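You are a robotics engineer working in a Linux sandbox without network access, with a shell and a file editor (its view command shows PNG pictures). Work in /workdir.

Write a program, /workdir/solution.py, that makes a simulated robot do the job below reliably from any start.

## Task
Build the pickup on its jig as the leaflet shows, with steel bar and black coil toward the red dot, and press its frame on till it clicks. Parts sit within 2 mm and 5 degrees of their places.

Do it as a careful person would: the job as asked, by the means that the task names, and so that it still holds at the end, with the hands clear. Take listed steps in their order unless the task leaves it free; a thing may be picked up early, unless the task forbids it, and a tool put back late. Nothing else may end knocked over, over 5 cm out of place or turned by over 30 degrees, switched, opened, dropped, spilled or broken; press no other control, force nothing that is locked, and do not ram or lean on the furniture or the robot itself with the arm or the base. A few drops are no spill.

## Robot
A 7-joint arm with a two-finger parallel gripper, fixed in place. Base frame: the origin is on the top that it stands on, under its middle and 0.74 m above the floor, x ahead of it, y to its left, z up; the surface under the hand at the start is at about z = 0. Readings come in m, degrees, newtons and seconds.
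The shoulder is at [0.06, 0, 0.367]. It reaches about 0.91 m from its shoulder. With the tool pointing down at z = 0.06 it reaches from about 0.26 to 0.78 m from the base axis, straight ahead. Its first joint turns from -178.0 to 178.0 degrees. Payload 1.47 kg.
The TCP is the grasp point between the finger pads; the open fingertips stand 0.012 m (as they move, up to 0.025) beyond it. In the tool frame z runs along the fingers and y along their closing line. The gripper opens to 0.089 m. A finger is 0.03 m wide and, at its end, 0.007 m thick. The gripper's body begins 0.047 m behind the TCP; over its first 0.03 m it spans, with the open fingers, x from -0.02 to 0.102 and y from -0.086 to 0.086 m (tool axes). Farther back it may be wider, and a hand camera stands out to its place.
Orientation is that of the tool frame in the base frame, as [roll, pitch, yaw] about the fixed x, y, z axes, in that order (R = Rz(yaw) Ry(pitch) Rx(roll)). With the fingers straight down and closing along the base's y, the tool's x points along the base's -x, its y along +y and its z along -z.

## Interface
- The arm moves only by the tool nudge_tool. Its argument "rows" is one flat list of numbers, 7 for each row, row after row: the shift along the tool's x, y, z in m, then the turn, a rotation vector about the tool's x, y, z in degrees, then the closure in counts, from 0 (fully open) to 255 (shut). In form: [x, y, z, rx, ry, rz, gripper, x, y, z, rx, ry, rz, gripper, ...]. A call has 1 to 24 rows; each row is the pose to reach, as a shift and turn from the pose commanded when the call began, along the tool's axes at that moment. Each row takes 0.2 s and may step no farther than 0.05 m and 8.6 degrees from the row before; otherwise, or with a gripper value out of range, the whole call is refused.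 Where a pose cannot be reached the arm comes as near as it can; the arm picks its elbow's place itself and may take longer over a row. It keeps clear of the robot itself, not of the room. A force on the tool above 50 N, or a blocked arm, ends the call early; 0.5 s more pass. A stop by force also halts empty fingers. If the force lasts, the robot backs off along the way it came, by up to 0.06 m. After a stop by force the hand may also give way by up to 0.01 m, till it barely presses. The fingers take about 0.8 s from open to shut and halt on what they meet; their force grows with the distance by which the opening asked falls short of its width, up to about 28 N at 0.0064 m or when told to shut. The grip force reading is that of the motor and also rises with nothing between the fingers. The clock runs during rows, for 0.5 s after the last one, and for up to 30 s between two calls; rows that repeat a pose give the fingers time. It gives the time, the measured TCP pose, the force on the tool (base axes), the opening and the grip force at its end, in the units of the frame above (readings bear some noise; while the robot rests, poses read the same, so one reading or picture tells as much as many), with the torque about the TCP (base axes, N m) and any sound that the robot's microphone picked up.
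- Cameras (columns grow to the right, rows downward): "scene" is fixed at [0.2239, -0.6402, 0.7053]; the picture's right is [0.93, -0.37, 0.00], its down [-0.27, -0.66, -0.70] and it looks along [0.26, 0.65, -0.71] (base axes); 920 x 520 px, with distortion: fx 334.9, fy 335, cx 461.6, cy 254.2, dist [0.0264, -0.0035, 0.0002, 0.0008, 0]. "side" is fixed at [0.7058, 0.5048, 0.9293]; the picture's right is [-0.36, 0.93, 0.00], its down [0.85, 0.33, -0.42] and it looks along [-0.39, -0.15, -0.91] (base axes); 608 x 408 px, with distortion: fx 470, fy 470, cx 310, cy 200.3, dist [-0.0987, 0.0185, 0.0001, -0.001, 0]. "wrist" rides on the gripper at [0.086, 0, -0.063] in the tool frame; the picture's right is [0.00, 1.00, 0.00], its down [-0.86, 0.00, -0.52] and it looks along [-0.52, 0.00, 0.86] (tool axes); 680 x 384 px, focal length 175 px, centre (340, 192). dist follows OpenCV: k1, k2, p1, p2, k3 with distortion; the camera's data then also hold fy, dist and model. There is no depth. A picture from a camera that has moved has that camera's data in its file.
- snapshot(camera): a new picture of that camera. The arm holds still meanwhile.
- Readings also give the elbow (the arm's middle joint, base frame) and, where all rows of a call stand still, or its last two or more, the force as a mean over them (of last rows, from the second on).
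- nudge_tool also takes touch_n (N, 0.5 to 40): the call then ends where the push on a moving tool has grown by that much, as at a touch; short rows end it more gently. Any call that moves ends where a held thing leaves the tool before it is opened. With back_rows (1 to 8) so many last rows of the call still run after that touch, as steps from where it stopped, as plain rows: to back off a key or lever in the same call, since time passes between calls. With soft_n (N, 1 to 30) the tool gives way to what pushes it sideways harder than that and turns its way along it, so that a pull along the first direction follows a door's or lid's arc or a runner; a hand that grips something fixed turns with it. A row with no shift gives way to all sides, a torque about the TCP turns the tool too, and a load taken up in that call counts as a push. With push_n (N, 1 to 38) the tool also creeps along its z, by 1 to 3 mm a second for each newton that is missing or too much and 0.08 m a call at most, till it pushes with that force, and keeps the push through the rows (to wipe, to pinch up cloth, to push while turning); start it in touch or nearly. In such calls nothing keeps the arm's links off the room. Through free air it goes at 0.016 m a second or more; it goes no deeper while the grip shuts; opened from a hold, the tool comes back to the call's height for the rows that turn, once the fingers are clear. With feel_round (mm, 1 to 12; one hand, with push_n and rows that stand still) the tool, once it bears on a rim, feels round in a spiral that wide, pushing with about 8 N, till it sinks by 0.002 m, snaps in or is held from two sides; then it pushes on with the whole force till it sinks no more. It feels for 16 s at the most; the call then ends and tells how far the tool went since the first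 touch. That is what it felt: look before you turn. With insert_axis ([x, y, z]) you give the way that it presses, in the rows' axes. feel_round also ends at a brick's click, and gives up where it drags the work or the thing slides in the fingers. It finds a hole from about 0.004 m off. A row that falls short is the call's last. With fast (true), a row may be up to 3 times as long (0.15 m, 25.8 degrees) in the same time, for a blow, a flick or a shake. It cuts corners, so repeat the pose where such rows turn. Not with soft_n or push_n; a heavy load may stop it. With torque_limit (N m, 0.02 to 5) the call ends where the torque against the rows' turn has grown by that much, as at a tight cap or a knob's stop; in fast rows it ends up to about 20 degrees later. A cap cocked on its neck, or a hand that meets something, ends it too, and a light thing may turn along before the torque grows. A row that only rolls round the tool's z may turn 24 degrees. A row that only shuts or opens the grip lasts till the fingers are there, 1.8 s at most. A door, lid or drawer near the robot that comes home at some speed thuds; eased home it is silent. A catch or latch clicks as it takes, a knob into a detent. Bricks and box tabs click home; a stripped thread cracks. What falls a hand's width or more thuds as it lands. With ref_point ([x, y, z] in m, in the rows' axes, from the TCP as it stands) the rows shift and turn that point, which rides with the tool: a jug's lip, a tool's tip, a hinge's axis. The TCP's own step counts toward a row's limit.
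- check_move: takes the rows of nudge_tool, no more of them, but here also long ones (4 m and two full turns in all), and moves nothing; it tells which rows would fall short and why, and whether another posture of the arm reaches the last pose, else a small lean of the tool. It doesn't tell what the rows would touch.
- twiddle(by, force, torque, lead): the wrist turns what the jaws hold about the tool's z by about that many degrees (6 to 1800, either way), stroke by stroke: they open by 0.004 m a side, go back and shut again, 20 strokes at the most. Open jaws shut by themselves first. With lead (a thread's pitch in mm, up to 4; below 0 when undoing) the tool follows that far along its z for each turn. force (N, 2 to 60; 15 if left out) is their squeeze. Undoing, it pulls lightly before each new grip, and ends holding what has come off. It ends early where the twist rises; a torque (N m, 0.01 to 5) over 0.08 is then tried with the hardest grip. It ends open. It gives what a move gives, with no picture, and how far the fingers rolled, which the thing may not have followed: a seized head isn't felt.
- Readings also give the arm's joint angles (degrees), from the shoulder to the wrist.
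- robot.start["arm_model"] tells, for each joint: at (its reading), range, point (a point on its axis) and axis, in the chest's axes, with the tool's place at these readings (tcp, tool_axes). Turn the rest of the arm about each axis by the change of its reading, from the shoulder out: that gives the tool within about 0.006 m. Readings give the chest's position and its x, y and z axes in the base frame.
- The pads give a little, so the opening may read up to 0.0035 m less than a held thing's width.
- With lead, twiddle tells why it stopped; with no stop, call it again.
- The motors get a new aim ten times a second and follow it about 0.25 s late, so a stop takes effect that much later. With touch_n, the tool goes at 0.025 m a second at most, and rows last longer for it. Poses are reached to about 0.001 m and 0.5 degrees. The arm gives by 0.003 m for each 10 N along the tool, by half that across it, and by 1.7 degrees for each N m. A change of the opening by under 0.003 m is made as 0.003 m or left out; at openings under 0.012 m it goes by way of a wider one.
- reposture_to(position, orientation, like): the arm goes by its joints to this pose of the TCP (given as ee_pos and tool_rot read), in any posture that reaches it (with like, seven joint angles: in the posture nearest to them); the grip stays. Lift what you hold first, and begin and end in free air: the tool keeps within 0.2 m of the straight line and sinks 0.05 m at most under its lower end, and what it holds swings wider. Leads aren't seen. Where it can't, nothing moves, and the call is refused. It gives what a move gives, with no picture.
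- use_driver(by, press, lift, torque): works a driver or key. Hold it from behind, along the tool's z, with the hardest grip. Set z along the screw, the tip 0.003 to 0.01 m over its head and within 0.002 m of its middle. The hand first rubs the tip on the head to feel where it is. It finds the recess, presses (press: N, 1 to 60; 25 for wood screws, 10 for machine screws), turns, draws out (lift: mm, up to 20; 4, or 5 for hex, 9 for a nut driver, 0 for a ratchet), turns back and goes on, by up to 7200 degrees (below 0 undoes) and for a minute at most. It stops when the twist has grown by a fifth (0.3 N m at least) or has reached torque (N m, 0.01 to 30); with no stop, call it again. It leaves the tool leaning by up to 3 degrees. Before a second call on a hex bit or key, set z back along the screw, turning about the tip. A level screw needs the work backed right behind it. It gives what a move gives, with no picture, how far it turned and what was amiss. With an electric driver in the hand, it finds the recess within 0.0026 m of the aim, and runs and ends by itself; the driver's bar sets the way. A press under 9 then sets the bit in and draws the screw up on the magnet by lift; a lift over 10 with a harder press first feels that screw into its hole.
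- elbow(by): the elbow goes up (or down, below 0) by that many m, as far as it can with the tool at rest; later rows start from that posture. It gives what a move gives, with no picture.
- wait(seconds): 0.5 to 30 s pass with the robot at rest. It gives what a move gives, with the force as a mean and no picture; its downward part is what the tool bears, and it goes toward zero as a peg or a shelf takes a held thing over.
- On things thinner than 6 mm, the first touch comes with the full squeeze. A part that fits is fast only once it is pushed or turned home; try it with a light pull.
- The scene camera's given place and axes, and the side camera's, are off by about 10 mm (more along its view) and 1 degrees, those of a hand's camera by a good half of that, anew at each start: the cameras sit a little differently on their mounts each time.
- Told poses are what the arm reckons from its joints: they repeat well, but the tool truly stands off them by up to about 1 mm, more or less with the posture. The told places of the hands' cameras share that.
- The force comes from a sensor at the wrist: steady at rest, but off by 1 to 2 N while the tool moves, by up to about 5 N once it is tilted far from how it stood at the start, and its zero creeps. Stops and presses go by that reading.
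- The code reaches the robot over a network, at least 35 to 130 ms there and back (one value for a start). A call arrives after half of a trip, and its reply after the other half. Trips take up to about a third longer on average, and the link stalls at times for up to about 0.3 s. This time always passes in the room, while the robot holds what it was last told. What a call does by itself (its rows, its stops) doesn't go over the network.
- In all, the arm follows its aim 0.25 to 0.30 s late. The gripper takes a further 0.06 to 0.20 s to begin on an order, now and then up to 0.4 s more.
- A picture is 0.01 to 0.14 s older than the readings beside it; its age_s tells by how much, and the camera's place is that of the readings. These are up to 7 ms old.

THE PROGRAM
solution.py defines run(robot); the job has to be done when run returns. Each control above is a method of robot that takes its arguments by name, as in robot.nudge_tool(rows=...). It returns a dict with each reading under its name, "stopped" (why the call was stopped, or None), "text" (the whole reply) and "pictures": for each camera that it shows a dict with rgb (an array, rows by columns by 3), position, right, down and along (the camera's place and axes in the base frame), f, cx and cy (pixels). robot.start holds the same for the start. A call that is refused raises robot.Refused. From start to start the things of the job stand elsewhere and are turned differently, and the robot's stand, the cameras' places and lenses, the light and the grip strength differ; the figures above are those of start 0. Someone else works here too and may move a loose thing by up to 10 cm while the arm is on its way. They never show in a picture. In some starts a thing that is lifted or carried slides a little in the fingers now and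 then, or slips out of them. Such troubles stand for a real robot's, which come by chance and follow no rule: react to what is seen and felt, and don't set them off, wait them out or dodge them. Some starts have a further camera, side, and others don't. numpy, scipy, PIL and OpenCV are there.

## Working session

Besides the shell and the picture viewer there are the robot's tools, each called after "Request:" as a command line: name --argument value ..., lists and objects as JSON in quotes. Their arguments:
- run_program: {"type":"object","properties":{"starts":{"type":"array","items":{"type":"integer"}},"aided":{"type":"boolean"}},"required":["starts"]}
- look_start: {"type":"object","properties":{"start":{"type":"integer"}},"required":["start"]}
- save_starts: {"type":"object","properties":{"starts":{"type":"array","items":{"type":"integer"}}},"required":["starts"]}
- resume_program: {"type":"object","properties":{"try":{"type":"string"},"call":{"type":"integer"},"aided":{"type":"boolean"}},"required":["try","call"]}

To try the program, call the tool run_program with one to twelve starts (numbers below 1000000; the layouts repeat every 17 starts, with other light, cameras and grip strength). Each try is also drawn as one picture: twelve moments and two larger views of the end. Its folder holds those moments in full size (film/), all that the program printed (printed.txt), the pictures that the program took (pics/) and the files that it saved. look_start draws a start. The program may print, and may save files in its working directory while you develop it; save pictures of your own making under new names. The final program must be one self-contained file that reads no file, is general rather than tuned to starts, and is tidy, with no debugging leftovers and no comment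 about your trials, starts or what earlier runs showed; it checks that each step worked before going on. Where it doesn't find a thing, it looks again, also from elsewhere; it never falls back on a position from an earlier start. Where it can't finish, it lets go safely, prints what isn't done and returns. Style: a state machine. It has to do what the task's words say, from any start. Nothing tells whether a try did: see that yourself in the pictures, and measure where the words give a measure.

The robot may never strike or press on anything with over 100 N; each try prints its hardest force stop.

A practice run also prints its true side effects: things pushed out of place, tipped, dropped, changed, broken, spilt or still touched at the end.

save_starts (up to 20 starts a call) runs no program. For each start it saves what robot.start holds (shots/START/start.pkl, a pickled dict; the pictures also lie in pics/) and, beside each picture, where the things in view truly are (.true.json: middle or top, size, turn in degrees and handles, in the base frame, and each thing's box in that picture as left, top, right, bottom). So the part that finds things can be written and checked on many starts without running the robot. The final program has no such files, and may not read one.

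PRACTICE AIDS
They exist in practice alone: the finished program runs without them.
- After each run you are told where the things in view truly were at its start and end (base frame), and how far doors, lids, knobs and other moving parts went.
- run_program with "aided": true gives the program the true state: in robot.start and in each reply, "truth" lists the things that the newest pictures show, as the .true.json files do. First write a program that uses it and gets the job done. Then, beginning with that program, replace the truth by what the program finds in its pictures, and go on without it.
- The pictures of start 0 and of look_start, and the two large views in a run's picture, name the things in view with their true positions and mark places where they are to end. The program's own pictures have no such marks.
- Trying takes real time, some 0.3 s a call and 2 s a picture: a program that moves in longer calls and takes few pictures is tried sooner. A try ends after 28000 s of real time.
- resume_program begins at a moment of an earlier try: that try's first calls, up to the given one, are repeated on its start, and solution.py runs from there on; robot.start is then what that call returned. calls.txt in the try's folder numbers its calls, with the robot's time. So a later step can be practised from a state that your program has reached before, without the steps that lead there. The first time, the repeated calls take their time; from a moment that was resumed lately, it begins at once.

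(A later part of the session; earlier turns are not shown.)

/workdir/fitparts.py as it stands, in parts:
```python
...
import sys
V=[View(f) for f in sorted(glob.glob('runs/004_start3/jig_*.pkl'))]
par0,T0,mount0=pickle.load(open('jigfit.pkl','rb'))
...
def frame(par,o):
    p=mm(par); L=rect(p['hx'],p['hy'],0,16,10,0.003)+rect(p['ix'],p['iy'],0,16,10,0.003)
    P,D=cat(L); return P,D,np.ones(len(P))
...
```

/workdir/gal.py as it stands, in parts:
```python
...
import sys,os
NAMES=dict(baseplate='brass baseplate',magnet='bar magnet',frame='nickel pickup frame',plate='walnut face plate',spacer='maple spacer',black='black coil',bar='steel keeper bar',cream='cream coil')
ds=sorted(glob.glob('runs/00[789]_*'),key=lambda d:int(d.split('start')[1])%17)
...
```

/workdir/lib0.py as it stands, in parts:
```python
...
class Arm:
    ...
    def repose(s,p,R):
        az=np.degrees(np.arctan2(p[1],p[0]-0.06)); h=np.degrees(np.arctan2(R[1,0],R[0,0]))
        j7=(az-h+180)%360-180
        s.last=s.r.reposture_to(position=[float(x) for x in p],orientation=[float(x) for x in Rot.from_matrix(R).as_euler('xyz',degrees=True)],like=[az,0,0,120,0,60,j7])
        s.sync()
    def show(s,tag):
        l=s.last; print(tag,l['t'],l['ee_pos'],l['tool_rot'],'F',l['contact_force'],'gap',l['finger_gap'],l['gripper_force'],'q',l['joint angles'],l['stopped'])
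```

View /workdir/v/a.png

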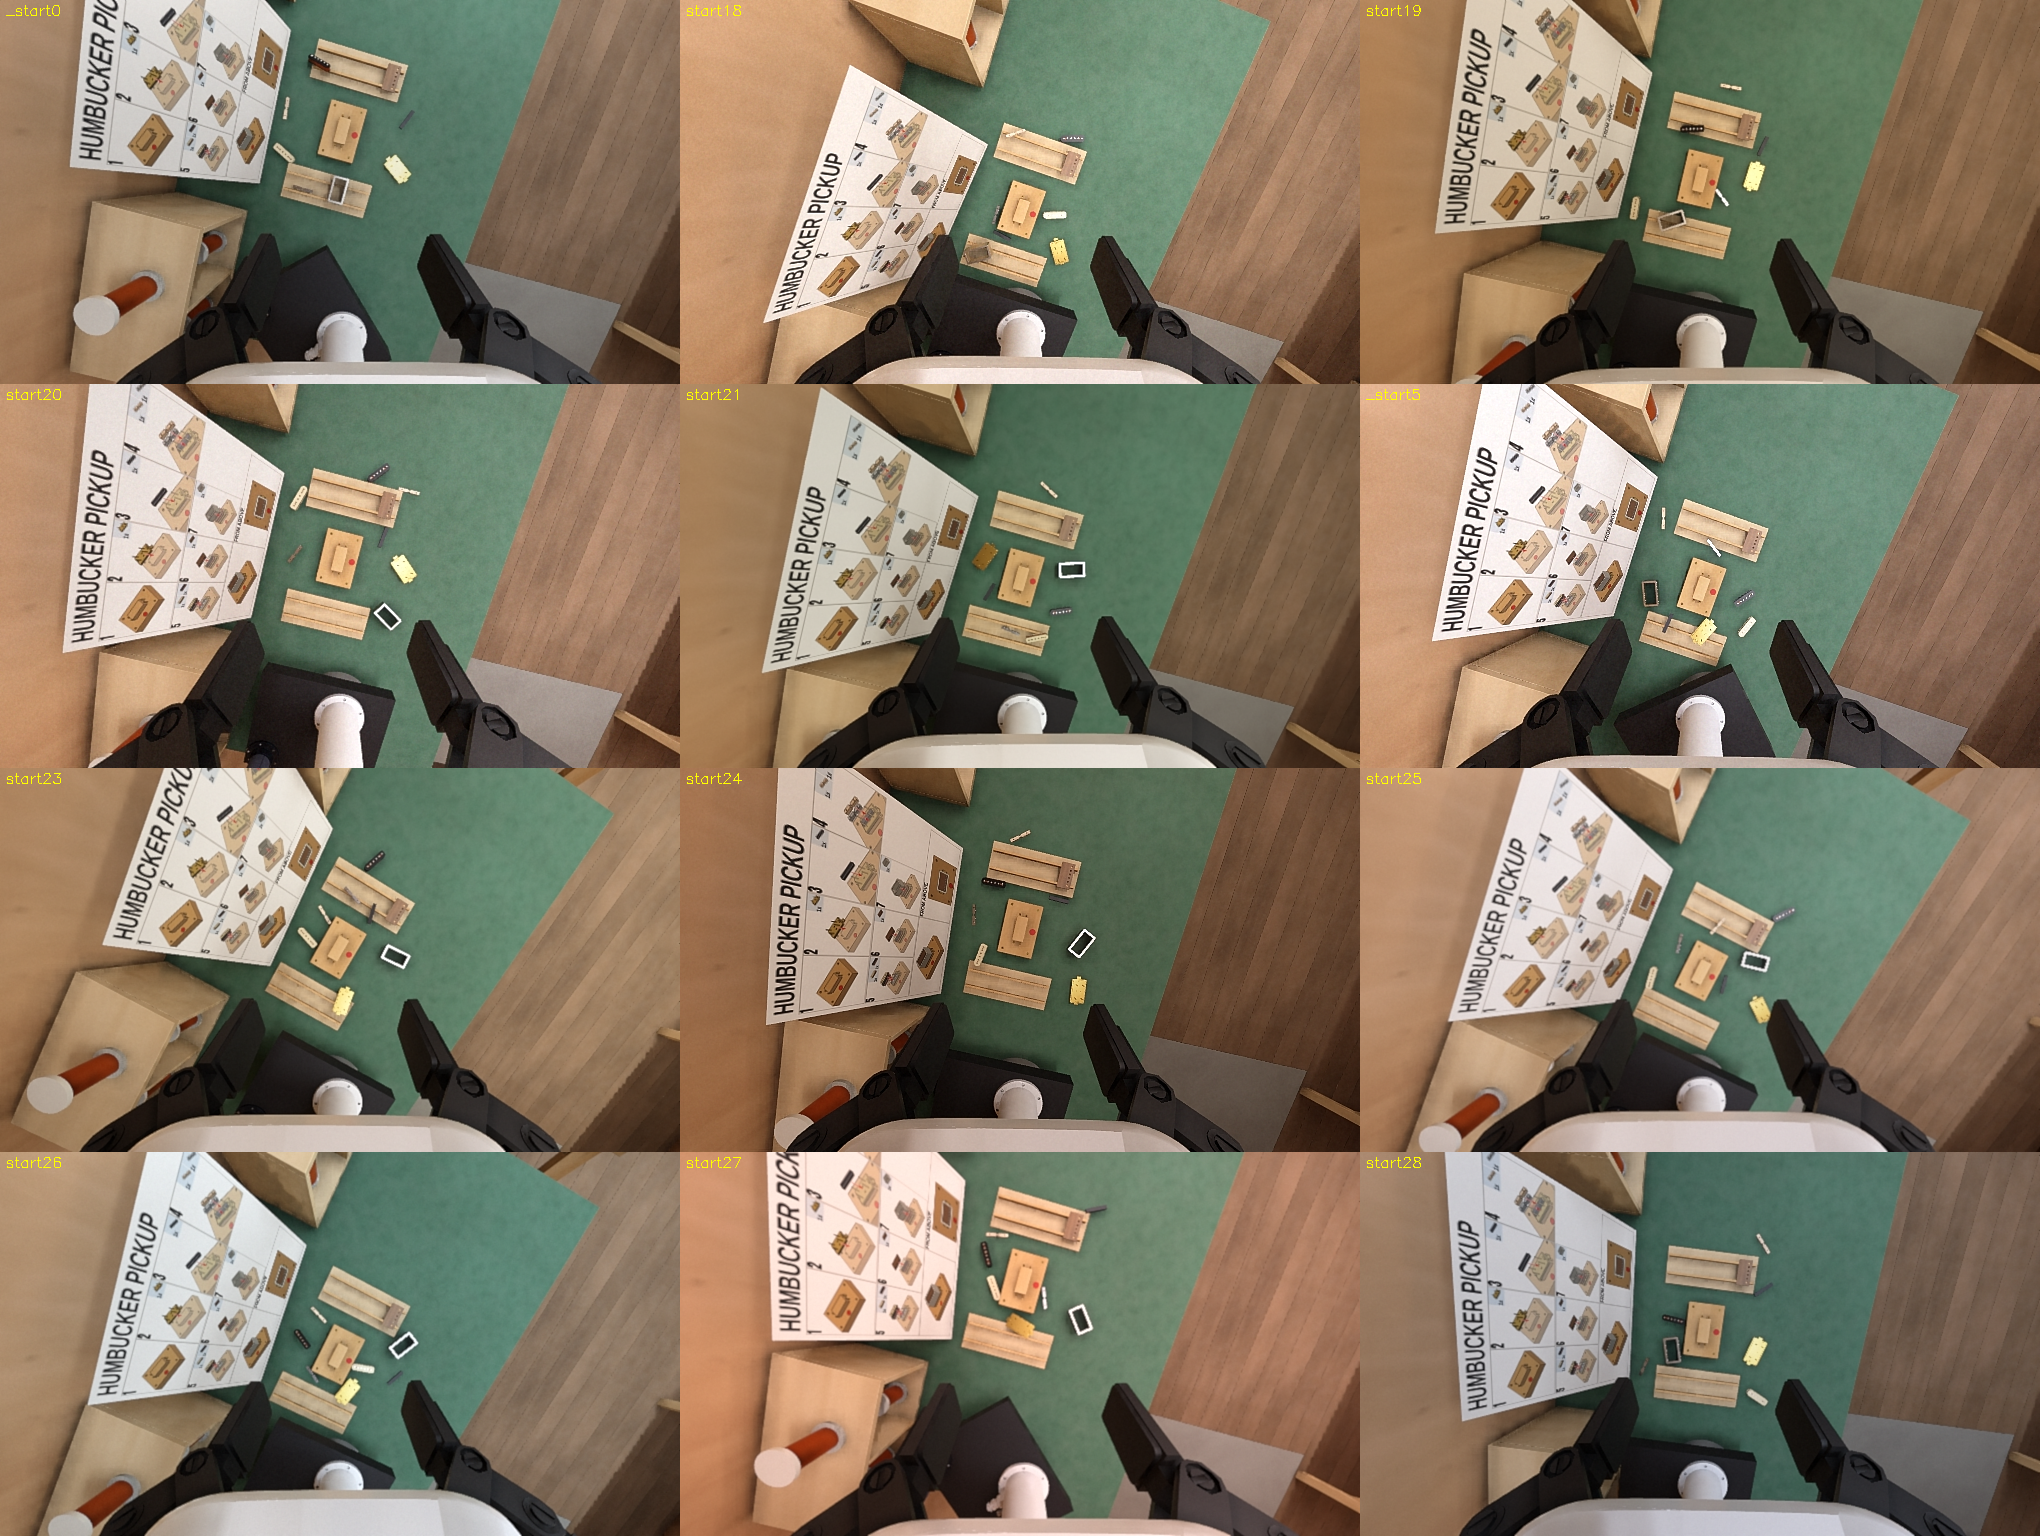

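```bash
mkdir -p /workdir/src; cd /workdir; cat > src/a_geometry.py <<'E'
"""Builds a humbucker pickup on its jig with a seven-joint arm and its wrist camera.

Lengths are in mm, angles in degrees, and poses are 4 x 4 matrices. The bench
frame is the jig's: x along the jig, y away from its red dot, z up from the mat.
"""
import itertools
from dataclasses import dataclass, field, replace

import cv2
import numpy as np
from numpy.linalg import inv, norm
from scipy.spatial.transform import Rotation


# ---------------------------------------------------------------- geometry

def shift(x=0.0, y=0.0, z=0.0):
    pose = np.eye(4)
    pose[:3, 3] = x, y, z
    return pose


def turn(x=0.0, y=0.0, z=0.0):
    """A turn about the fixed x, y and z axes, in that order."""
    pose = np.eye(4)
    pose[:3, :3] = Rotation.from_euler("xyz", [x, y, z], degrees=True).as_matrix()
    return pose


def from_step(step):
    """The pose of six numbers: a shift and a rotation vector."""
    pose = shift(*step[:3])
    pose[:3, :3] = Rotation.from_rotvec(step[3:], degrees=True).as_matrix()
    return pose


def to_step(pose):
    return np.r_[pose[:3, 3], Rotation.from_matrix(pose[:3, :3]).as_rotvec(degrees=True)]


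def placed(pose, position):
    pose = pose.copy()
    pose[:3, 3] = position
    return pose


def apply(pose, points):
    return np.asarray(points, float) @ pose[:3, :3].T + pose[:3, 3]


def unit(vectors):
    return vectors / (norm(vectors, axis=-1, keepdims=True) + 1e-12)


def wrap(angle):
    return (angle + 180.0) % 360.0 - 180.0


def heading_of(pose):
    return np.degrees(np.arctan2(pose[1, 0], pose[0, 0]))


def tilt_of(pose):
    """The angle between the pose's z axis and the vertical."""
    return np.degrees(np.arccos(np.clip(pose[2, 2], -1.0, 1.0)))


def downward(position, heading, pitch=0.0):
    """A tool pose with the fingers down and the camera toward heading; pitch raises the camera."""
    return shift(*position) @ turn(x=180, z=heading) @ turn(y=pitch)


class Boxes:
    """A set of turned boxes."""

    SIGNS = np.array(list(itertools.product((-1.0, 1.0), repeat=3)))

    def __init__(self, centres, axes, halves):
        self.centres, self.axes, self.halves = centres, axes, halves

    @classmethod
    def spanning(cls, *spans):
        """Upright boxes, each given as (x0, x1, y0, y1, z0, z1)."""
        spans = np.array(spans, float).reshape(-1, 3, 2)
        return cls(spans.mean(2), np.tile(np.eye(3), (len(spans), 1, 1)), np.ptp(spans, axis=2) / 2)

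    @classmethod
    def joined(cls, sets):
        sets = [cls.spanning(), *sets]
        return cls(*(np.concatenate([getattr(s, key) for s in sets]) for key in ("centres", "axes", "halves")))

    def __getitem__(self, index):
        return Boxes(self.centres[index], self.axes[index], self.halves[index])

    def at(self, pose):
        return Boxes(apply(pose, self.centres), pose[:3, :3] @ self.axes, self.halves)

    def grown(self, margin):
        return Boxes(self.centres, self.axes, np.maximum(self.halves + margin, 0.01))

    def corners(self):
        return self.centres[:, None] + (self.SIGNS * self.halves[:, None]) @ self.axes.transpose(0, 2, 1)

    def hide(self, points, eye):
        """Whether a box lies between each point and the eye."""
        start = (points[None] - self.centres[:, None]) @ self.axes
        along = (eye - points)[None] @ self.axes + 1e-9
        low, high = (-self.halves[:, None] - start) / along, (self.halves[:, None] - start) / along
        enter, leave = np.minimum(low, high).max(2), np.maximum(low, high).min(2)
        return ((leave > np.maximum(enter, 0.0)) & (enter < 1.0)).any(0)

    def clearance(self, other, enough=30.0):
        """A lower bound of the distance to another set, by separating axes; below 0 if they overlap."""
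        apart = other.centres[None] - self.centres[:, None]
        reach = norm(self.halves, axis=1)[:, None] + norm(other.halves, axis=1)[None]
        i, j = np.nonzero(norm(apart, axis=2) < reach + enough)
        if not len(i):
            return enough
        mine, theirs = self.axes[i].transpose(0, 2, 1), other.axes[j].transpose(0, 2, 1)
        crossed = np.cross(mine[:, :, None], theirs[:, None]).reshape(-1, 9, 3)
        lines = np.concatenate([mine, theirs, unit(crossed)], axis=1)
        gaps = (np.abs(lines @ apart[i, j][..., None]) - np.abs(lines @ self.axes[i]) @ self.halves[i][..., None]
                - np.abs(lines @ other.axes[j]) @ other.halves[j][..., None])[..., 0]
        gaps[:, 6:][norm(crossed, axis=2) < 1e-3] = -np.inf
        return min(enough, gaps.max(1).min())
E
cat > src/b_shapes.py <<'E'


# ---------------------------------------------------------------- the things on the bench

UP = np.array([0.0, 0.0, 1.0])


def straight(start, end, spacing=3.0):
    """Samples of a straight edge, each a point and the edge's direction."""
    start, end = np.array(start, float), np.array(end, float)
    count = max(1, round(norm(end - start) / spacing))
    share = (np.arange(count) + 0.5)[:, None] / count
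    return np.stack([start + share * (end - start), np.tile(unit(end - start), (count, 1))], axis=1)


def curved(x, y, z, radius, start=0.0, end=360.0):
    count = max(1, round(abs(end - start) / 360 * max(8, 2.5 * radius)))
    angles = np.radians(start + (end - start) * (np.arange(count) + 0.5) / count)
    outward = np.c_[np.cos(angles), np.sin(angles), np.zeros(count)]
    return np.stack([[x, y, z] + radius * outward, np.cross(UP, outward)], axis=1)


def outline(x, y, z, radii=(0.0, 0.0), spacing=3.0):
    """A rectangle of half sizes x and y, anticlockwise, rounded by radii at its -x and +x ends."""
    back, front = (max(radius, 0.8) for radius in radii)
    runs = [straight((back - x, -y, z), (x - front, -y, z), spacing),
            straight((x - front, y, z), (back - x, y, z), spacing)]
    for side, radius, rounded in ((-1, back, radii[0]), (1, front, radii[1])):
        if y - radius > 1:
            runs.append(straight((side * x, side * (radius - y), z), (side * x, side * (y - radius), z),
                                 min(spacing, y / 2)))
        if rounded:
            first = 90 - 90 * side
            runs.append(curved(side * (x - radius), side * (y - radius), z, radius, first, first + 90))
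            runs.append(curved(side * (x - radius), side * (radius - y), z, radius, first - 90, first))
    return np.concatenate(runs)


def between_faces(samples, first, second):
    """Edge samples with the normals of the two faces that meet there."""
    faces = [np.broadcast_to(face, (len(samples), 3))[:, None] for face in (first, second)]
    return np.concatenate([samples, *faces], axis=1)


def drawn(*samples):
    """Edges that lie in an upward face."""
    return between_faces(np.concatenate(samples), UP, UP)


def rim(samples, face=UP):
    """Edges between a level face and the walls around it."""
    return between_faces(samples, face, np.cross(samples[:, 1], UP))


def prism(x, y, bottom, top, radii=(0.0, 0.0), spacing=3.0):
    edges = [rim(outline(x, y, top, radii, spacing)), rim(outline(x, y, bottom, radii, spacing), -UP)]
    if not any(radii):
        edges += [between_faces(straight((i * x, j * y, bottom + 1), (i * x, j * y, top - 1), min(spacing, 2.0)),
                                (i, 0, 0), (0, j, 0)) for i in (-1, 1) for j in (-1, 1)]
    return np.concatenate(edges)


def moved(edges, x=0.0, y=0.0):
    edges = edges.copy()
    edges[:, 0] += x, y, 0.0
    return edges


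@dataclass(eq=False)
class Shape:
    """A thing's visible edges and the boxes that fill it, from the middle of its underside."""
    size: tuple
    edges: np.ndarray
    boxes: Boxes


def jig_shape():
    marks = [curved(0, -36, 20.3, 9)] + [curved(x, y, 20.4, 3.7) for x in (-62, 62) for y in (-37, 37)]
    edges = [prism(75, 50, 0.4, 19.2, spacing=6), rim(outline(34, 16, 31.2)), drawn(*marks)]
    return Shape((150, 100, 32), np.concatenate(edges),
                 Boxes.spanning((-75, 75, -50, 50, 0, 20), (-34, 34, -16, 16, 20, 32)))


def rack_shape():
    edges = [prism(42.5, 115, 0, 6, spacing=8)]
    edges += [moved(rim(outline(3, 115, 16, spacing=8)), x) for x in (-22.5, 22.5)]
    return Shape((85, 230, 16), np.concatenate(edges),
                 Boxes.spanning((-42.5, 42.5, -115, 115, 0, 6), (-25.5, -19.5, -115, 115, 6, 16),
                                (19.5, 25.5, -115, 115, 6, 16)))
E
cat > src/c_vision.py <<'E'


# ---------------------------------------------------------------- measuring in pictures

@dataclass(eq=False)
class Body:
    """A shape at a pose, which is in the tool frame if it is held; slack tells how unsure that pose is."""
    shape: Shape
    pose: np.ndarray
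    slack: tuple = (0.0,) * 6
    held: bool = False

    @property
    def boxes(self):
        return self.shape.boxes.at(self.pose)

    @property
    def centre(self):
        return apply(self.pose, (0, 0, self.shape.size[2] / 2))


class View:
    """A wrist picture. tool is the hand's pose as it was taken, and mount the camera's in the hand."""

    MOUNT = shift(86.2, 0, -62.5) @ turn(y=-31.17) @ turn(z=90)
    SLACK = (0.4, 0.4, 0.4, 0.08, 0.08, 0.08)
    LAST_ROW = 328

    def __init__(self, picture, tool, mount, gap):
        self.rgb = picture["rgb"]
        self.image = np.sqrt(self.rgb.astype(np.float32) * 128 + 512)
        self.focal, self.middle = picture["f"], np.array([picture["cx"], picture["cy"]], float)
        self.told, self.tool, self.mount, self.gap = tool, tool, mount, gap

    @property
    def camera(self):
        return self.tool @ self.mount

    def project(self, points):
        local = apply(inv(self.camera), points)
        return self.middle + self.focal * local[..., :2] / np.maximum(local[..., 2:], 1.0)

    def pose_of(self, body):
        return self.tool @ body.pose if body.held else body.pose

    def shows(self, points, others=()):
        """Whether each point is in the picture and hidden neither by the fingers nor by other bodies."""
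        pixels = self.project(points)
        inside = ((pixels > 5) & (pixels < (self.rgb.shape[1] - 6, self.LAST_ROW))).all(-1)
        screens = [finger_boxes(self.gap).grown(1.2).at(self.tool)]
        screens += [body.shape.boxes.grown(-0.9).at(self.pose_of(body)) for body in others]
        return inside & ~Boxes.joined(screens).hide(points, self.camera[:3, 3])

    def visible_edges(self, body, others):
        pose, edges = self.pose_of(body), body.shape.edges
        sight = unit(apply(inv(pose), self.camera[:3, 3]) - edges[:, 0])
        edges = edges[(edges[:, 2:] @ sight[..., None]).max((1, 2)) > 0.12]
        return edges[self.shows(apply(pose, edges[:, 0]), others)]

    def find_edges(self, points, directions, reach):
        """Looks across each edge sample: gives the normal, the offset along it and the contrast found."""
        pixels = self.project(points)
        along = unit(self.project(points + 0.1 * directions) - pixels)
        across = along[:, ::-1] * (1, -1)
        steps = np.arange(-reach - 1, reach + 1.01, 0.25)
        lines = pixels[:, None] + steps[:, None] * across[:, None]
        profile = sum(sample(self.image, lines + side * along[:, None], cv2.INTER_CUBIC) for side in (-0.7, 0, 0.7))
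        slope = norm(profile[:, 4:] - profile[:, :-4], axis=2) / 3
        before, here, after, steps = slope[:, :-2], slope[:, 1:-1], slope[:, 2:], steps[3:-3]
        peaks = np.where((here >= before) & (here > after), here * np.exp(-0.5 * (steps / reach) ** 2), 0.0)
        best = np.arange(len(points)), peaks.argmax(1)
        fine = 0.5 * (before - after)[best] / ((before - 2 * here + after)[best] - 1e-9)
        return across, steps[best[1]] + 0.25 * np.clip(fine, -1, 1), np.where(peaks[best] > 0, here[best], 0.0)


def sample(image, pixels, method=cv2.INTER_LINEAR):
    pixels = pixels.astype(np.float32)
    return cv2.remap(image, pixels[..., 0], pixels[..., 1], method, borderMode=cv2.BORDER_REPLICATE)


def adjust(bodies, views, others=(), reaches=(4, 3, 2, 1.5, 1.2), mount_slack=(0.0,) * 6):
    """Moves bodies, views and the camera's mount, each within its slack, till the edges fit the pictures.

    Gives for each body the share of its visible edges that were found in place.
    """
    slack = np.concatenate([mount_slack, *(body.slack for body in bodies), *(View.SLACK for _ in views)])
    stiffness = 1 / np.maximum(slack, 1e-4) ** 2
    state = np.zeros(len(slack))
    first_mount, first_poses = views[0].mount, [body.pose for body in bodies]
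    for view in views:
        view.tool = view.told
    for reach in reaches:
        matrix, vector = np.diag(stiffness), -stiffness * state
        found, sought = np.zeros(len(bodies)), np.zeros(len(bodies))
        for (b, body), (v, view) in itertools.product(enumerate(bodies), enumerate(views)):
            edges = view.visible_edges(body, [*bodies, *others])
            if not len(edges):
                continue
            pose = view.pose_of(body)
            points = apply(pose, edges[:, 0])
            across, offset, contrast = view.find_edges(points, edges[:, 1] @ pose[:3, :3].T, reach)
            local = apply(inv(view.camera), points)
            pull = np.c_[across, -(across * local[:, :2]).sum(1) / local[:, 2]] * view.focal / local[:, 2:]
            pull = pull @ view.camera[:3, :3].T
            slopes = np.hstack([-wrench(view.camera, points, pull), wrench(pose, points, pull),
                                -wrench(view.tool, points, pull) * (not body.held)])
            weight = np.clip((contrast - 3) / 14, 0, 1) / (1 + (4 * offset / reach) ** 2) / 0.4 ** 2
            index = np.concatenate([6 * k + np.arange(6) for k in (0, 1 + b, 1 + len(bodies) + v)])
            matrix[np.ix_(index, index)] += slopes.T @ (slopes * weight[:, None])
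            vector[index] += slopes.T @ (weight * offset)
            found[b] += ((contrast > 5) & (np.abs(offset) < 0.6)).sum()
            sought[b] += len(edges)
        state += np.linalg.solve(matrix, vector)
        steps = [from_step(step) for step in state.reshape(-1, 6)]
        for body, pose, step in zip(bodies, first_poses, steps[1:]):
            body.pose = pose @ step
        for view, step in zip(views, steps[1 + len(bodies):]):
            view.tool, view.mount = view.told @ step, first_mount @ steps[0]
    return found / np.maximum(sought, 12)


def wrench(frame, points, pulls):
    """How far points move along their pulls for each mm and degree of a step of the frame that carries them."""
    pulls = pulls @ frame[:3, :3]
    return np.c_[pulls, np.radians(np.cross(apply(inv(frame), points), pulls))]


def tip_depth(gap):
    """How far the fingertips stand beyond the TCP at an opening."""
    return np.sqrt(55 ** 2 - (gap / 2 - 8.9) ** 2) - 29.6


def finger_boxes(gap):
    tip, inner = tip_depth(gap), gap / 2
    sections = ((15, 7, tip - 18, tip), (16, 15, tip - 42, tip - 18), (20, 42, -77, tip - 42))
    return Boxes.spanning(*((-width, width, side * inner, side * (inner + thickness), top, bottom)
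                            for width, thickness, top, bottom in sections for side in (-1, 1)))
E
cat > dev.py <<'E'
"""dev helpers: load the sources as one namespace, load recorded views"""
import glob,pickle,os,sys
for _f in sorted(glob.glob('/workdir/src/[a-z]_*.py')): exec(compile(open(_f).read(),_f,'exec'))
np.set_printoptions(precision=2,suppress=True,linewidth=170)
NAMES=dict(baseplate='brass baseplate',magnet='bar magnet',frame='nickel pickup frame',plate='walnut face plate',spacer='maple spacer',black='black coil',keeper='steel keeper bar',cream='cream coil')
DS=sorted(glob.glob('/workdir/runs/00[789]_*'),key=lambda d:int(d.split('start')[1])%17)
def cam_pose(p):
    T=np.eye(4); T[:3,:3]=Rotation.from_matrix(np.array([p['right'],p['down'],p['along']]).T).as_matrix(); T[:3,3]=np.array(p['position'])*1000; return T
def load(f,mount=None):
    d=pickle.load(open(f,'rb')); p=d['pic']
    v=View(p,cam_pose(p)@inv(View.MOUNT),View.MOUNT if mount is None else mount,d['read']['finger_gap']*1000); v.name=f.split('/')[-1][:-4]; v.read=d['read']; return v
def zoom(v,c,half=50,n=440,pts=(),name=None):
    C=v.camera; a=np.array(c)-C[:3,3]; d=norm(a); a/=d
    r=unit(C[:3,0]-a*(a@C[:3,0])); dn=np.cross(a,r)
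    U,V=np.meshgrid(np.linspace(-half,half,n),np.linspace(-half,half,n))
    im=sample(v.rgb,v.project(C[:3,3]+a*d+U[...,None]*r+V[...,None]*dn),cv2.INTER_CUBIC)[...,::-1].copy()
    for P,col in zip(pts,[(255,0,255),(255,255,0),(0,255,0),(0,0,255)]*4):
        Q=P-C[:3,3]; q=(np.c_[Q@r,Q@dn]/(Q@a)[:,None]*d+half)/(2*half)*(n-1)
        for x in q:
            if abs(x).max()<5000: cv2.circle(im,(int(x[0]*16),int(x[1]*16)),14,col,-1,cv2.LINE_AA,4)
    cv2.putText(im,name or getattr(v,'name',''),(5,15),0,0.5,(0,255,255),1)
    return im
def vis(v,b,others=()): return apply(v.pose_of(b),v.visible_edges(b,[b,*others])[:,0])
def sheet(ims,cols,name='/workdir/v/a.png'):
    ims=list(ims)
    while len(ims)%cols: ims.append(ims[0]*0)
    cv2.imwrite(name,np.vstack([np.hstack(ims[i:i+cols]) for i in range(0,len(ims),cols)]))
def ortho(v,T,z,x0,x1,y0,y1,S=10):
    X,Y=np.meshgrid(np.arange(x0,x1,1/S),np.arange(y1,y0,-1/S))
    return sample(v.rgb,v.project(apply(T,np.stack([X,Y,0*X+z],-1))),cv2.INTER_CUBIC)[...,::-1].copy()
def eul(T): return Rotation.from_matrix(T[:3,:3]).as_euler('xyz',degrees=True)
def p6(T): return np.r_[T[:3,3],eul(T)]
E
cat > t1.py <<'E'
from dev import *
import time
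out={}
for d in DS:
    tr=pickle.load(open(d+'/truth.pkl','rb'))
    jig=Body(jig_shape(),shift(*tr['J']*1000)@turn(z=tr['yaw']),(10,10,0,0,0,3))
    t=time.time()
    V=[load(f) for f in [d+'/look0.pkl',d+'/look1.pkl']]
    ms=(6,6,6,.7,.7,.7)
    adjust([jig],V,reaches=(8,6,4,3,2),mount_slack=ms)
    V+=[load(f,V[0].mount) for f in sorted(glob.glob(d+'/survey*.pkl'))]
    adjust([jig],V,reaches=(8,6,4,3,2),mount_slack=ms)
    V+=[load(f,V[0].mount) for f in sorted(glob.glob(d+'/jig*.pkl'))]
    s=adjust([jig],V,reaches=(6,4,3,2,1.5,1.2,1.2),mount_slack=ms)
    dm=V[0].mount[:3,3]-View.MOUNT[:3,3]
    print(d[-7:],s,p6(jig.pose)[[0,1,5]]-np.r_[tr['J'][:2]*1000,tr['yaw']],dm,to_step(inv(View.MOUNT)@V[0].mount)[3:],np.std([v.tool[:3,3]-v.told[:3,3] for v in V],0),round(time.time()-t,1))
    out[d]=(jig.pose,V[0].mount)
pickle.dump(out,open('cal.pkl','wb'))
v=V[-1]
sheet([zoom(v,jig.centre,100,500,[vis(v,jig)]) for v in V[-3:]],3)
E
python3 t1.py
```

```text
_start0 [0.92] [ 1.02 -1.14 -0.01] [ 1.59 -5.91 -1.97] [ 0.02 -0.03 -0.12] [0.22 0.33 0.29] 0.4
start18 [0.92] [ 1.57 -0.43  0.09] [ 5.22 -2.25 -3.85] [-0.18 -0.29 -0.39] [0.3  0.31 0.39] 0.3
start19 [0.92] [-1.05  0.21 -0.04] [ 4.48 -0.94 -2.31] [ 0.71 -0.07  0.36] [0.32 0.25 0.36] 0.3
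start20 [0.91] [ 0.41 -0.79  0.05] [-0.48  3.51  4.05] [-0.7  -0.03  0.19] [0.33 0.21 0.35] 0.3
start21 [0.92] [0.25 1.2  0.04] [ 4.11 -2.51 -5.24] [ 0.03 -0.06  0.44] [0.29 0.16 0.31] 0.3
_start5 [0.92] [-1.51 -1.09  0.03] [1.16 1.12 0.15] [-0.24 -0.57 -0.22] [0.27 0.3  0.34] 0.3
start23 [0.9] [-0.49  1.45  0.05] [ 1.72  5.78 -5.62] [ 0.25  0.16 -0.2 ] [0.27 0.24 0.3 ] 0.3
start24 [0.93] [-0.35 -0.9   0.07] [ 6.27  1.34 -6.43] [ 0.23 -0.15 -0.54] [0.47 0.31 0.36] 0.3
start25 [0.87] [-1.27  0.55  0.05] [ 3.68 -0.59 -6.39] [ 0.01 -0.04  0.07] [0.18 0.25 0.19] 0.3
start26 [0.88] [ 0.59 -0.16  0.09] [ 2.7   2.23 -7.42] [-0.05  0.41  0.31] [0.16 0.24 0.25] 0.3
start27 [0.85] [-1.31  0.16  0.1 ] [-2.74 -6.63  0.79] [ 0.07 -0.14 -0.01] [0.24 0.22 0.24] 0.3
start28 [0.9] [-1.34 -0.12  0.07] [-2.62 -3.83 -3.63] [-0.26 -0.34 -0.6 ] [0.24 0.26 0.28] 0.3
start29 [0.85] [-1.96  0.56  0.07] [-2.78  5.05  2.38] [0.27 0.1  0.39] [0.22 0.24 0.25] 0.3
start30 [0.91] [-0.7  -0.08 -0.05] [-8.96 -0.27 16.26] [0.02 0.38 0.29] [0.24 0.27 0.37] 0.3
start31 [0.81] [-0.11  1.39  0.03] [-4.96  4.23  5.99] [-0.05  0.3  -0.23] [0.21 0.25 0.26] 0.3
start32 [0.92] [0.9  0.92 0.11] [2.04 1.68 9.25] [-0.21 -0.29 -0.3 ] [0.27 0.17 0.35] 0.3
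start33 [0.84] [-1.06 -1.38 -0.02] [ 0.83  4.78 -3.28] [ 0.23 -0.43  0.54] [0.3  0.32 0.31] 0.4
```

```bash
cd /workdir; cat > t1.py <<'E'
from dev import *
cal=pickle.load(open('cal.pkl','rb'))
d=DS[3]; J,m=cal[d]
jig=Body(jig_shape(),J)
V=[load(f,m) for f in sorted(glob.glob(d+'/survey*.pkl'))]
adjust([jig],V,reaches=(2,1.5,1.2))
ims=[]
for x in (-170,170):
    r=Body(rack_shape(),J@shift(x,0,0))
    o=sorted(V,key=lambda v:norm(v.camera[:2,3]-r.centre[:2]))
    ims+=[zoom(v,r.centre,150,640,[vis(v,r)]) for v in (o[0],o[1],o[4])]
sheet(ims,3)
E
python3 t1.py
```

```text
(no output)
```

View /workdir/v/a.png

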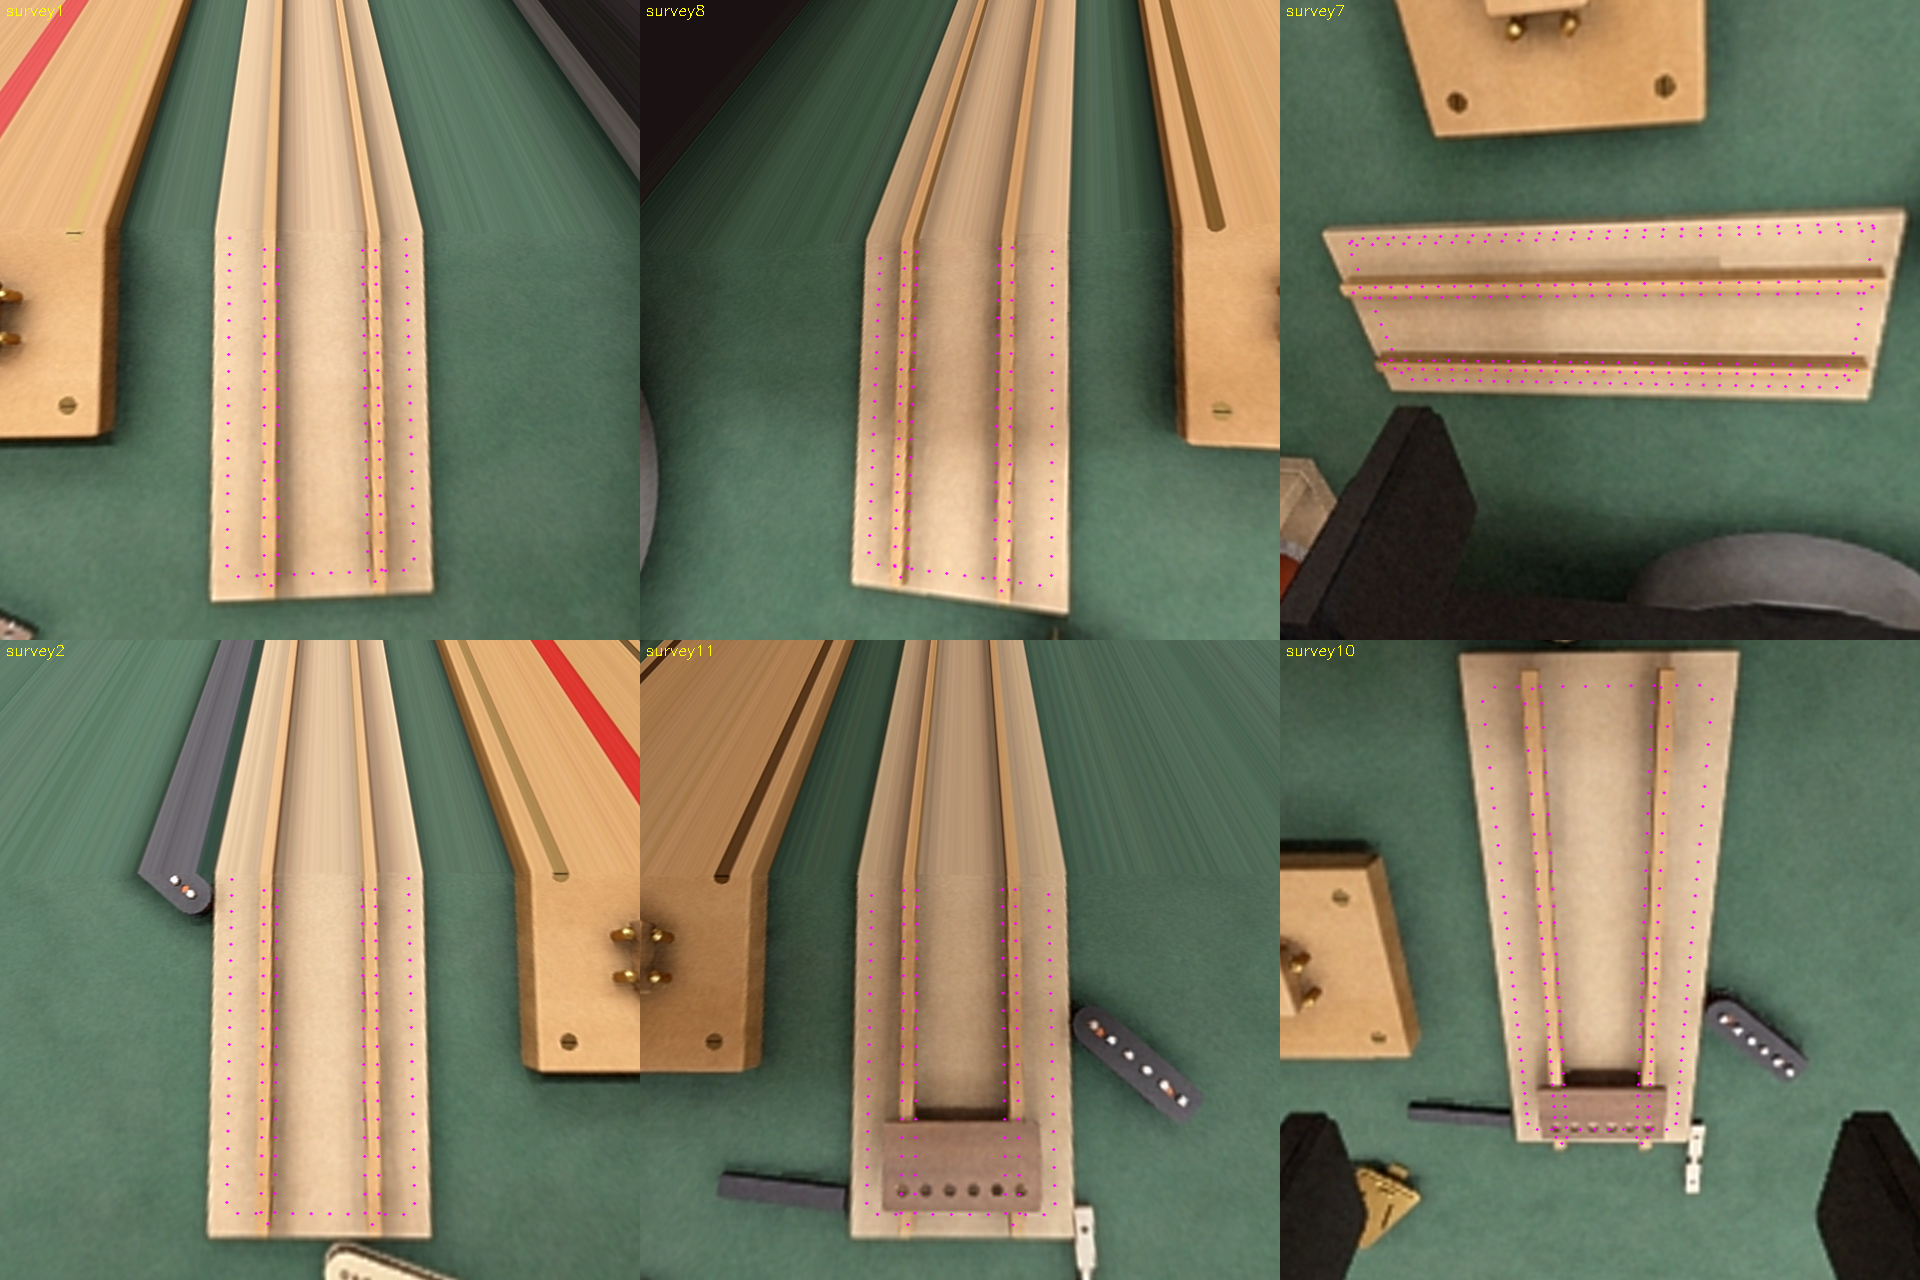

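```bash
cd /workdir; cat >> dev.py <<'E'
def parfit(fn,par,cases,free=None,reaches=(3,2,1.5,1.2,1.2,1.2)):
    """cases: (body,views,others). alternates pose fit and parameter fit"""
    par=dict(par); free=free or list(par)
    for reach in reaches:
        sh=fn(**par); H=np.eye(len(free))/4; g=np.zeros(len(free)); D=[]
        for k in free:
            e=fn(**{**par,k:par[k]+1e-4}).edges
            if len(e)!=len(sh.edges): e=2*sh.edges-fn(**{**par,k:par[k]-1e-4}).edges
            D.append((e[:,0]-sh.edges[:,0])/1e-4)
        tagged=Shape(sh.size,sh.edges,sh.boxes); res=[]
        for b,V,others in cases:
            b.shape=sh
            if any(b.slack): adjust([b,*others],V,reaches=(reach,reach))
            for v in V:
                pose=v.pose_of(b); E=sh.edges
                sight=unit(apply(inv(pose),v.camera[:3,3])-E[:,0])
                P=apply(pose,E[:,0]); ok=((E[:,2:]@sight[...,None]).max((1,2))>0.12)&v.shows(P,[b,*others])
                if not ok.any(): continue
                P=P[ok]; n,off,c=v.find_edges(P,E[ok,1]@pose[:3,:3].T,reach)
                Jm=np.array([((v.project(P+1e-3*d[ok]@pose[:3,:3].T)-v.project(P))*n).sum(1)/1e-3 for d in D]).T
                w=np.clip((c-3)/14,0,1)/(1+(4*off/reach)**2)/.16
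                H+=Jm.T@(Jm*w[:,None]); g+=Jm.T@(w*off); res.append(off[c>8])
        for k,x in zip(free,np.linalg.solve(H,g)): par[k]+=x
    print({k:round(float(par[k]),2) for k in free},'mad',np.median(np.abs(np.concatenate(res))).round(3))
    return par
E
cat > t1.py <<'E'
from dev import *
cal=pickle.load(open('cal.pkl','rb'))
def rack(hx,hy,h,rx,rw,ry,rz,cx,cy):
    e=[prism(hx,hy,0.,h,spacing=8)]+[moved(rim(outline(rw,ry,rz,spacing=8)),x) for x in(-rx,rx)]
    return Shape((100,250,16),moved(np.concatenate(e),cx,cy),Boxes.spanning((-50,50,-125,125,0,6),(-25.5,-20.5,-120,120,6,16),(20.5,25.5,-120,120,6,16)))
for d in (DS[0],DS[3],DS[7],DS[11]):
  J,m=cal[d]
  jig=Body(jig_shape(),J)
  V=[load(f,m) for f in sorted(glob.glob(d+'/survey*.pkl'))]
  adjust([jig],V,reaches=(2,1.5,1.2))
  for x in (-170,170):
    parfit(rack,dict(hx=50,hy=125,h=6,rx=23,rw=2.5,ry=120,rz=16,cx=0,cy=0),[(Body(None,J@shift(x,0,0)),V,[jig])])
E
python3 t1.py
```

```text
{'hx': 50.34, 'hy': 125.63, 'h': 5.33, 'rx': 24.19, 'rw': 2.87, 'ry': 121.07, 'rz': 15.23, 'cx': -0.69, 'cy': -0.05} mad 0.204
{'hx': 50.24, 'hy': 125.57, 'h': 5.44, 'rx': 24.07, 'rw': 2.78, 'ry': 120.9, 'rz': 15.4, 'cx': 0.58, 'cy': 0.04} mad 0.188
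{'hx': 50.32, 'hy': 125.66, 'h': 5.34, 'rx': 24.15, 'rw': 2.81, 'ry': 120.89, 'rz': 15.28, 'cx': -0.9, 'cy': 0.02} mad 0.203
{'hx': 50.23, 'hy': 125.47, 'h': 5.59, 'rx': 24.11, 'rw': 2.81, 'ry': 120.87, 'rz': 15.53, 'cx': 0.63, 'cy': 0.23} mad 0.169
{'hx': 50.19, 'hy': 125.65, 'h': 5.31, 'rx': 24.14, 'rw': 2.79, 'ry': 121.12, 'rz': 15.29, 'cx': -0.92, 'cy': -0.01} mad 0.185
{'hx': 50.14, 'hy': 125.46, 'h': 5.6, 'rx': 24.12, 'rw': 2.75, 'ry': 120.86, 'rz': 15.66, 'cx': 0.77, 'cy': 0.09} mad 0.174
{'hx': 50.43, 'hy': 125.46, 'h': 5.5, 'rx': 24.12, 'rw': 2.85, 'ry': 120.9, 'rz': 15.26, 'cx': -0.54, 'cy': -0.06} mad 0.193
{'hx': 50.24, 'hy': 125.25, 'h': 5.5, 'rx': 24.03, 'rw': 2.76, 'ry': 120.84, 'rz': 15.39, 'cx': 0.29, 'cy': -0.07} mad 0.201
```

```bash
cd /workdir; cat > t2.py <<'E'
from dev import *
d='runs/004_start3'
V=[load(f) for f in sorted(glob.glob(d+'/jig_*.pkl'))]
jig=Body(jig_shape(),shift(451,96.5,0),(10,10,0,0,0,3))
V=[load(f,View.MOUNT@shift(-6.5,-1.3,-1.4)) for f in sorted(glob.glob(d+'/jig_*.pkl'))]
print(adjust([jig],V,reaches=(12,10,8,6,4,3,2,1.5,1.2),mount_slack=(6,6,6,.7,.7,.7)))
m=V[0].mount; print(m[:3,3]-View.MOUNT[:3,3],p6(jig.pose))
pickle.dump((jig.pose,m),open('cal4.pkl','wb'))
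VJ=V
def base(hx,hy,z,ix,iy,iz,fx,fy,fz,px,py,pz,pr,ex,ey,ew,ez,rx,ry,rw,rz,zb):
    e=[prism(hx,hy,zb,z,(3,3)),rim(outline(ix,iy,iz,(2,2)))]
    for s in(-1,1):
        e+=[drawn(straight((s*fx,-fy+1,fz),(s*fx,fy-1,fz),2),*[straight((s*38,t*fy,fz),(s*42.5,t*fy,fz),1.5) for t in(-1,1)])]
        e+=[moved(rim(outline(ew,ey,ez,spacing=2)),s*ex),moved(rim(outline(rx,rw,rz,spacing=2)),0,s*ry)]
        e+=[drawn(curved(s*px,t*py,pz,pr)) for t in(-1,1)]
    return Shape((87,42,27),np.concatenate(e),Boxes.spanning((-36.5,36.5,-21,21,6,8.2)))
V=[load(f,m) for f in sorted(glob.glob(d+'/baseplate_*.pkl'))]
b=Body(None,shift(466,-89,0)@turn(z=49),(3,3,0,0,0,3))
par=dict(hx=36.5,hy=21,z=8.2,ix=34.3,iy=18.8,iz=9.8,fx=43.5,fy=6,fz=1.6,px=20,py=9.5,pz=26.5,pr=1.1,ex=31,ey=4.5,ew=1.2,ez=13,rx=2.5,ry=6,rw=.7,rz=11,zb=6.5)
par=parfit(base,par,[(b,V,[])],reaches=(3,2,2,1.5,1.2,1.2,1.2,1.2))
ims=[zoom(v,b.centre,48,480,[vis(v,b)]) for v in V[:4]]+[zoom(v,b.centre,48,480) for v in V[:4]]+[zoom(v,jig.centre+[0,0,12],55,480) for v in VJ[:4]]
sheet(ims,4)
E
python3 t2.py
```

```text
Traceback (most recent call last):
  File "/workdir/t2.py", line 3, in <module>
    V=[load(f) for f in sorted(glob.glob(d+'/jig_*.pkl'))]
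       ~~~~^^^
  File "/workdir/dev.py", line 11, in load
    v=View(p,cam_pose(p)@inv(View.MOUNT),View.MOUNT if mount is None else mount,d['read']['finger_gap']*1000); v.name=f.split('/')[-1][:-4]; v.read=d['read']; return v
                                                                                ~~~~~~~~~^^^^^^^^^^^^^^
KeyError: 'finger_gap'
```

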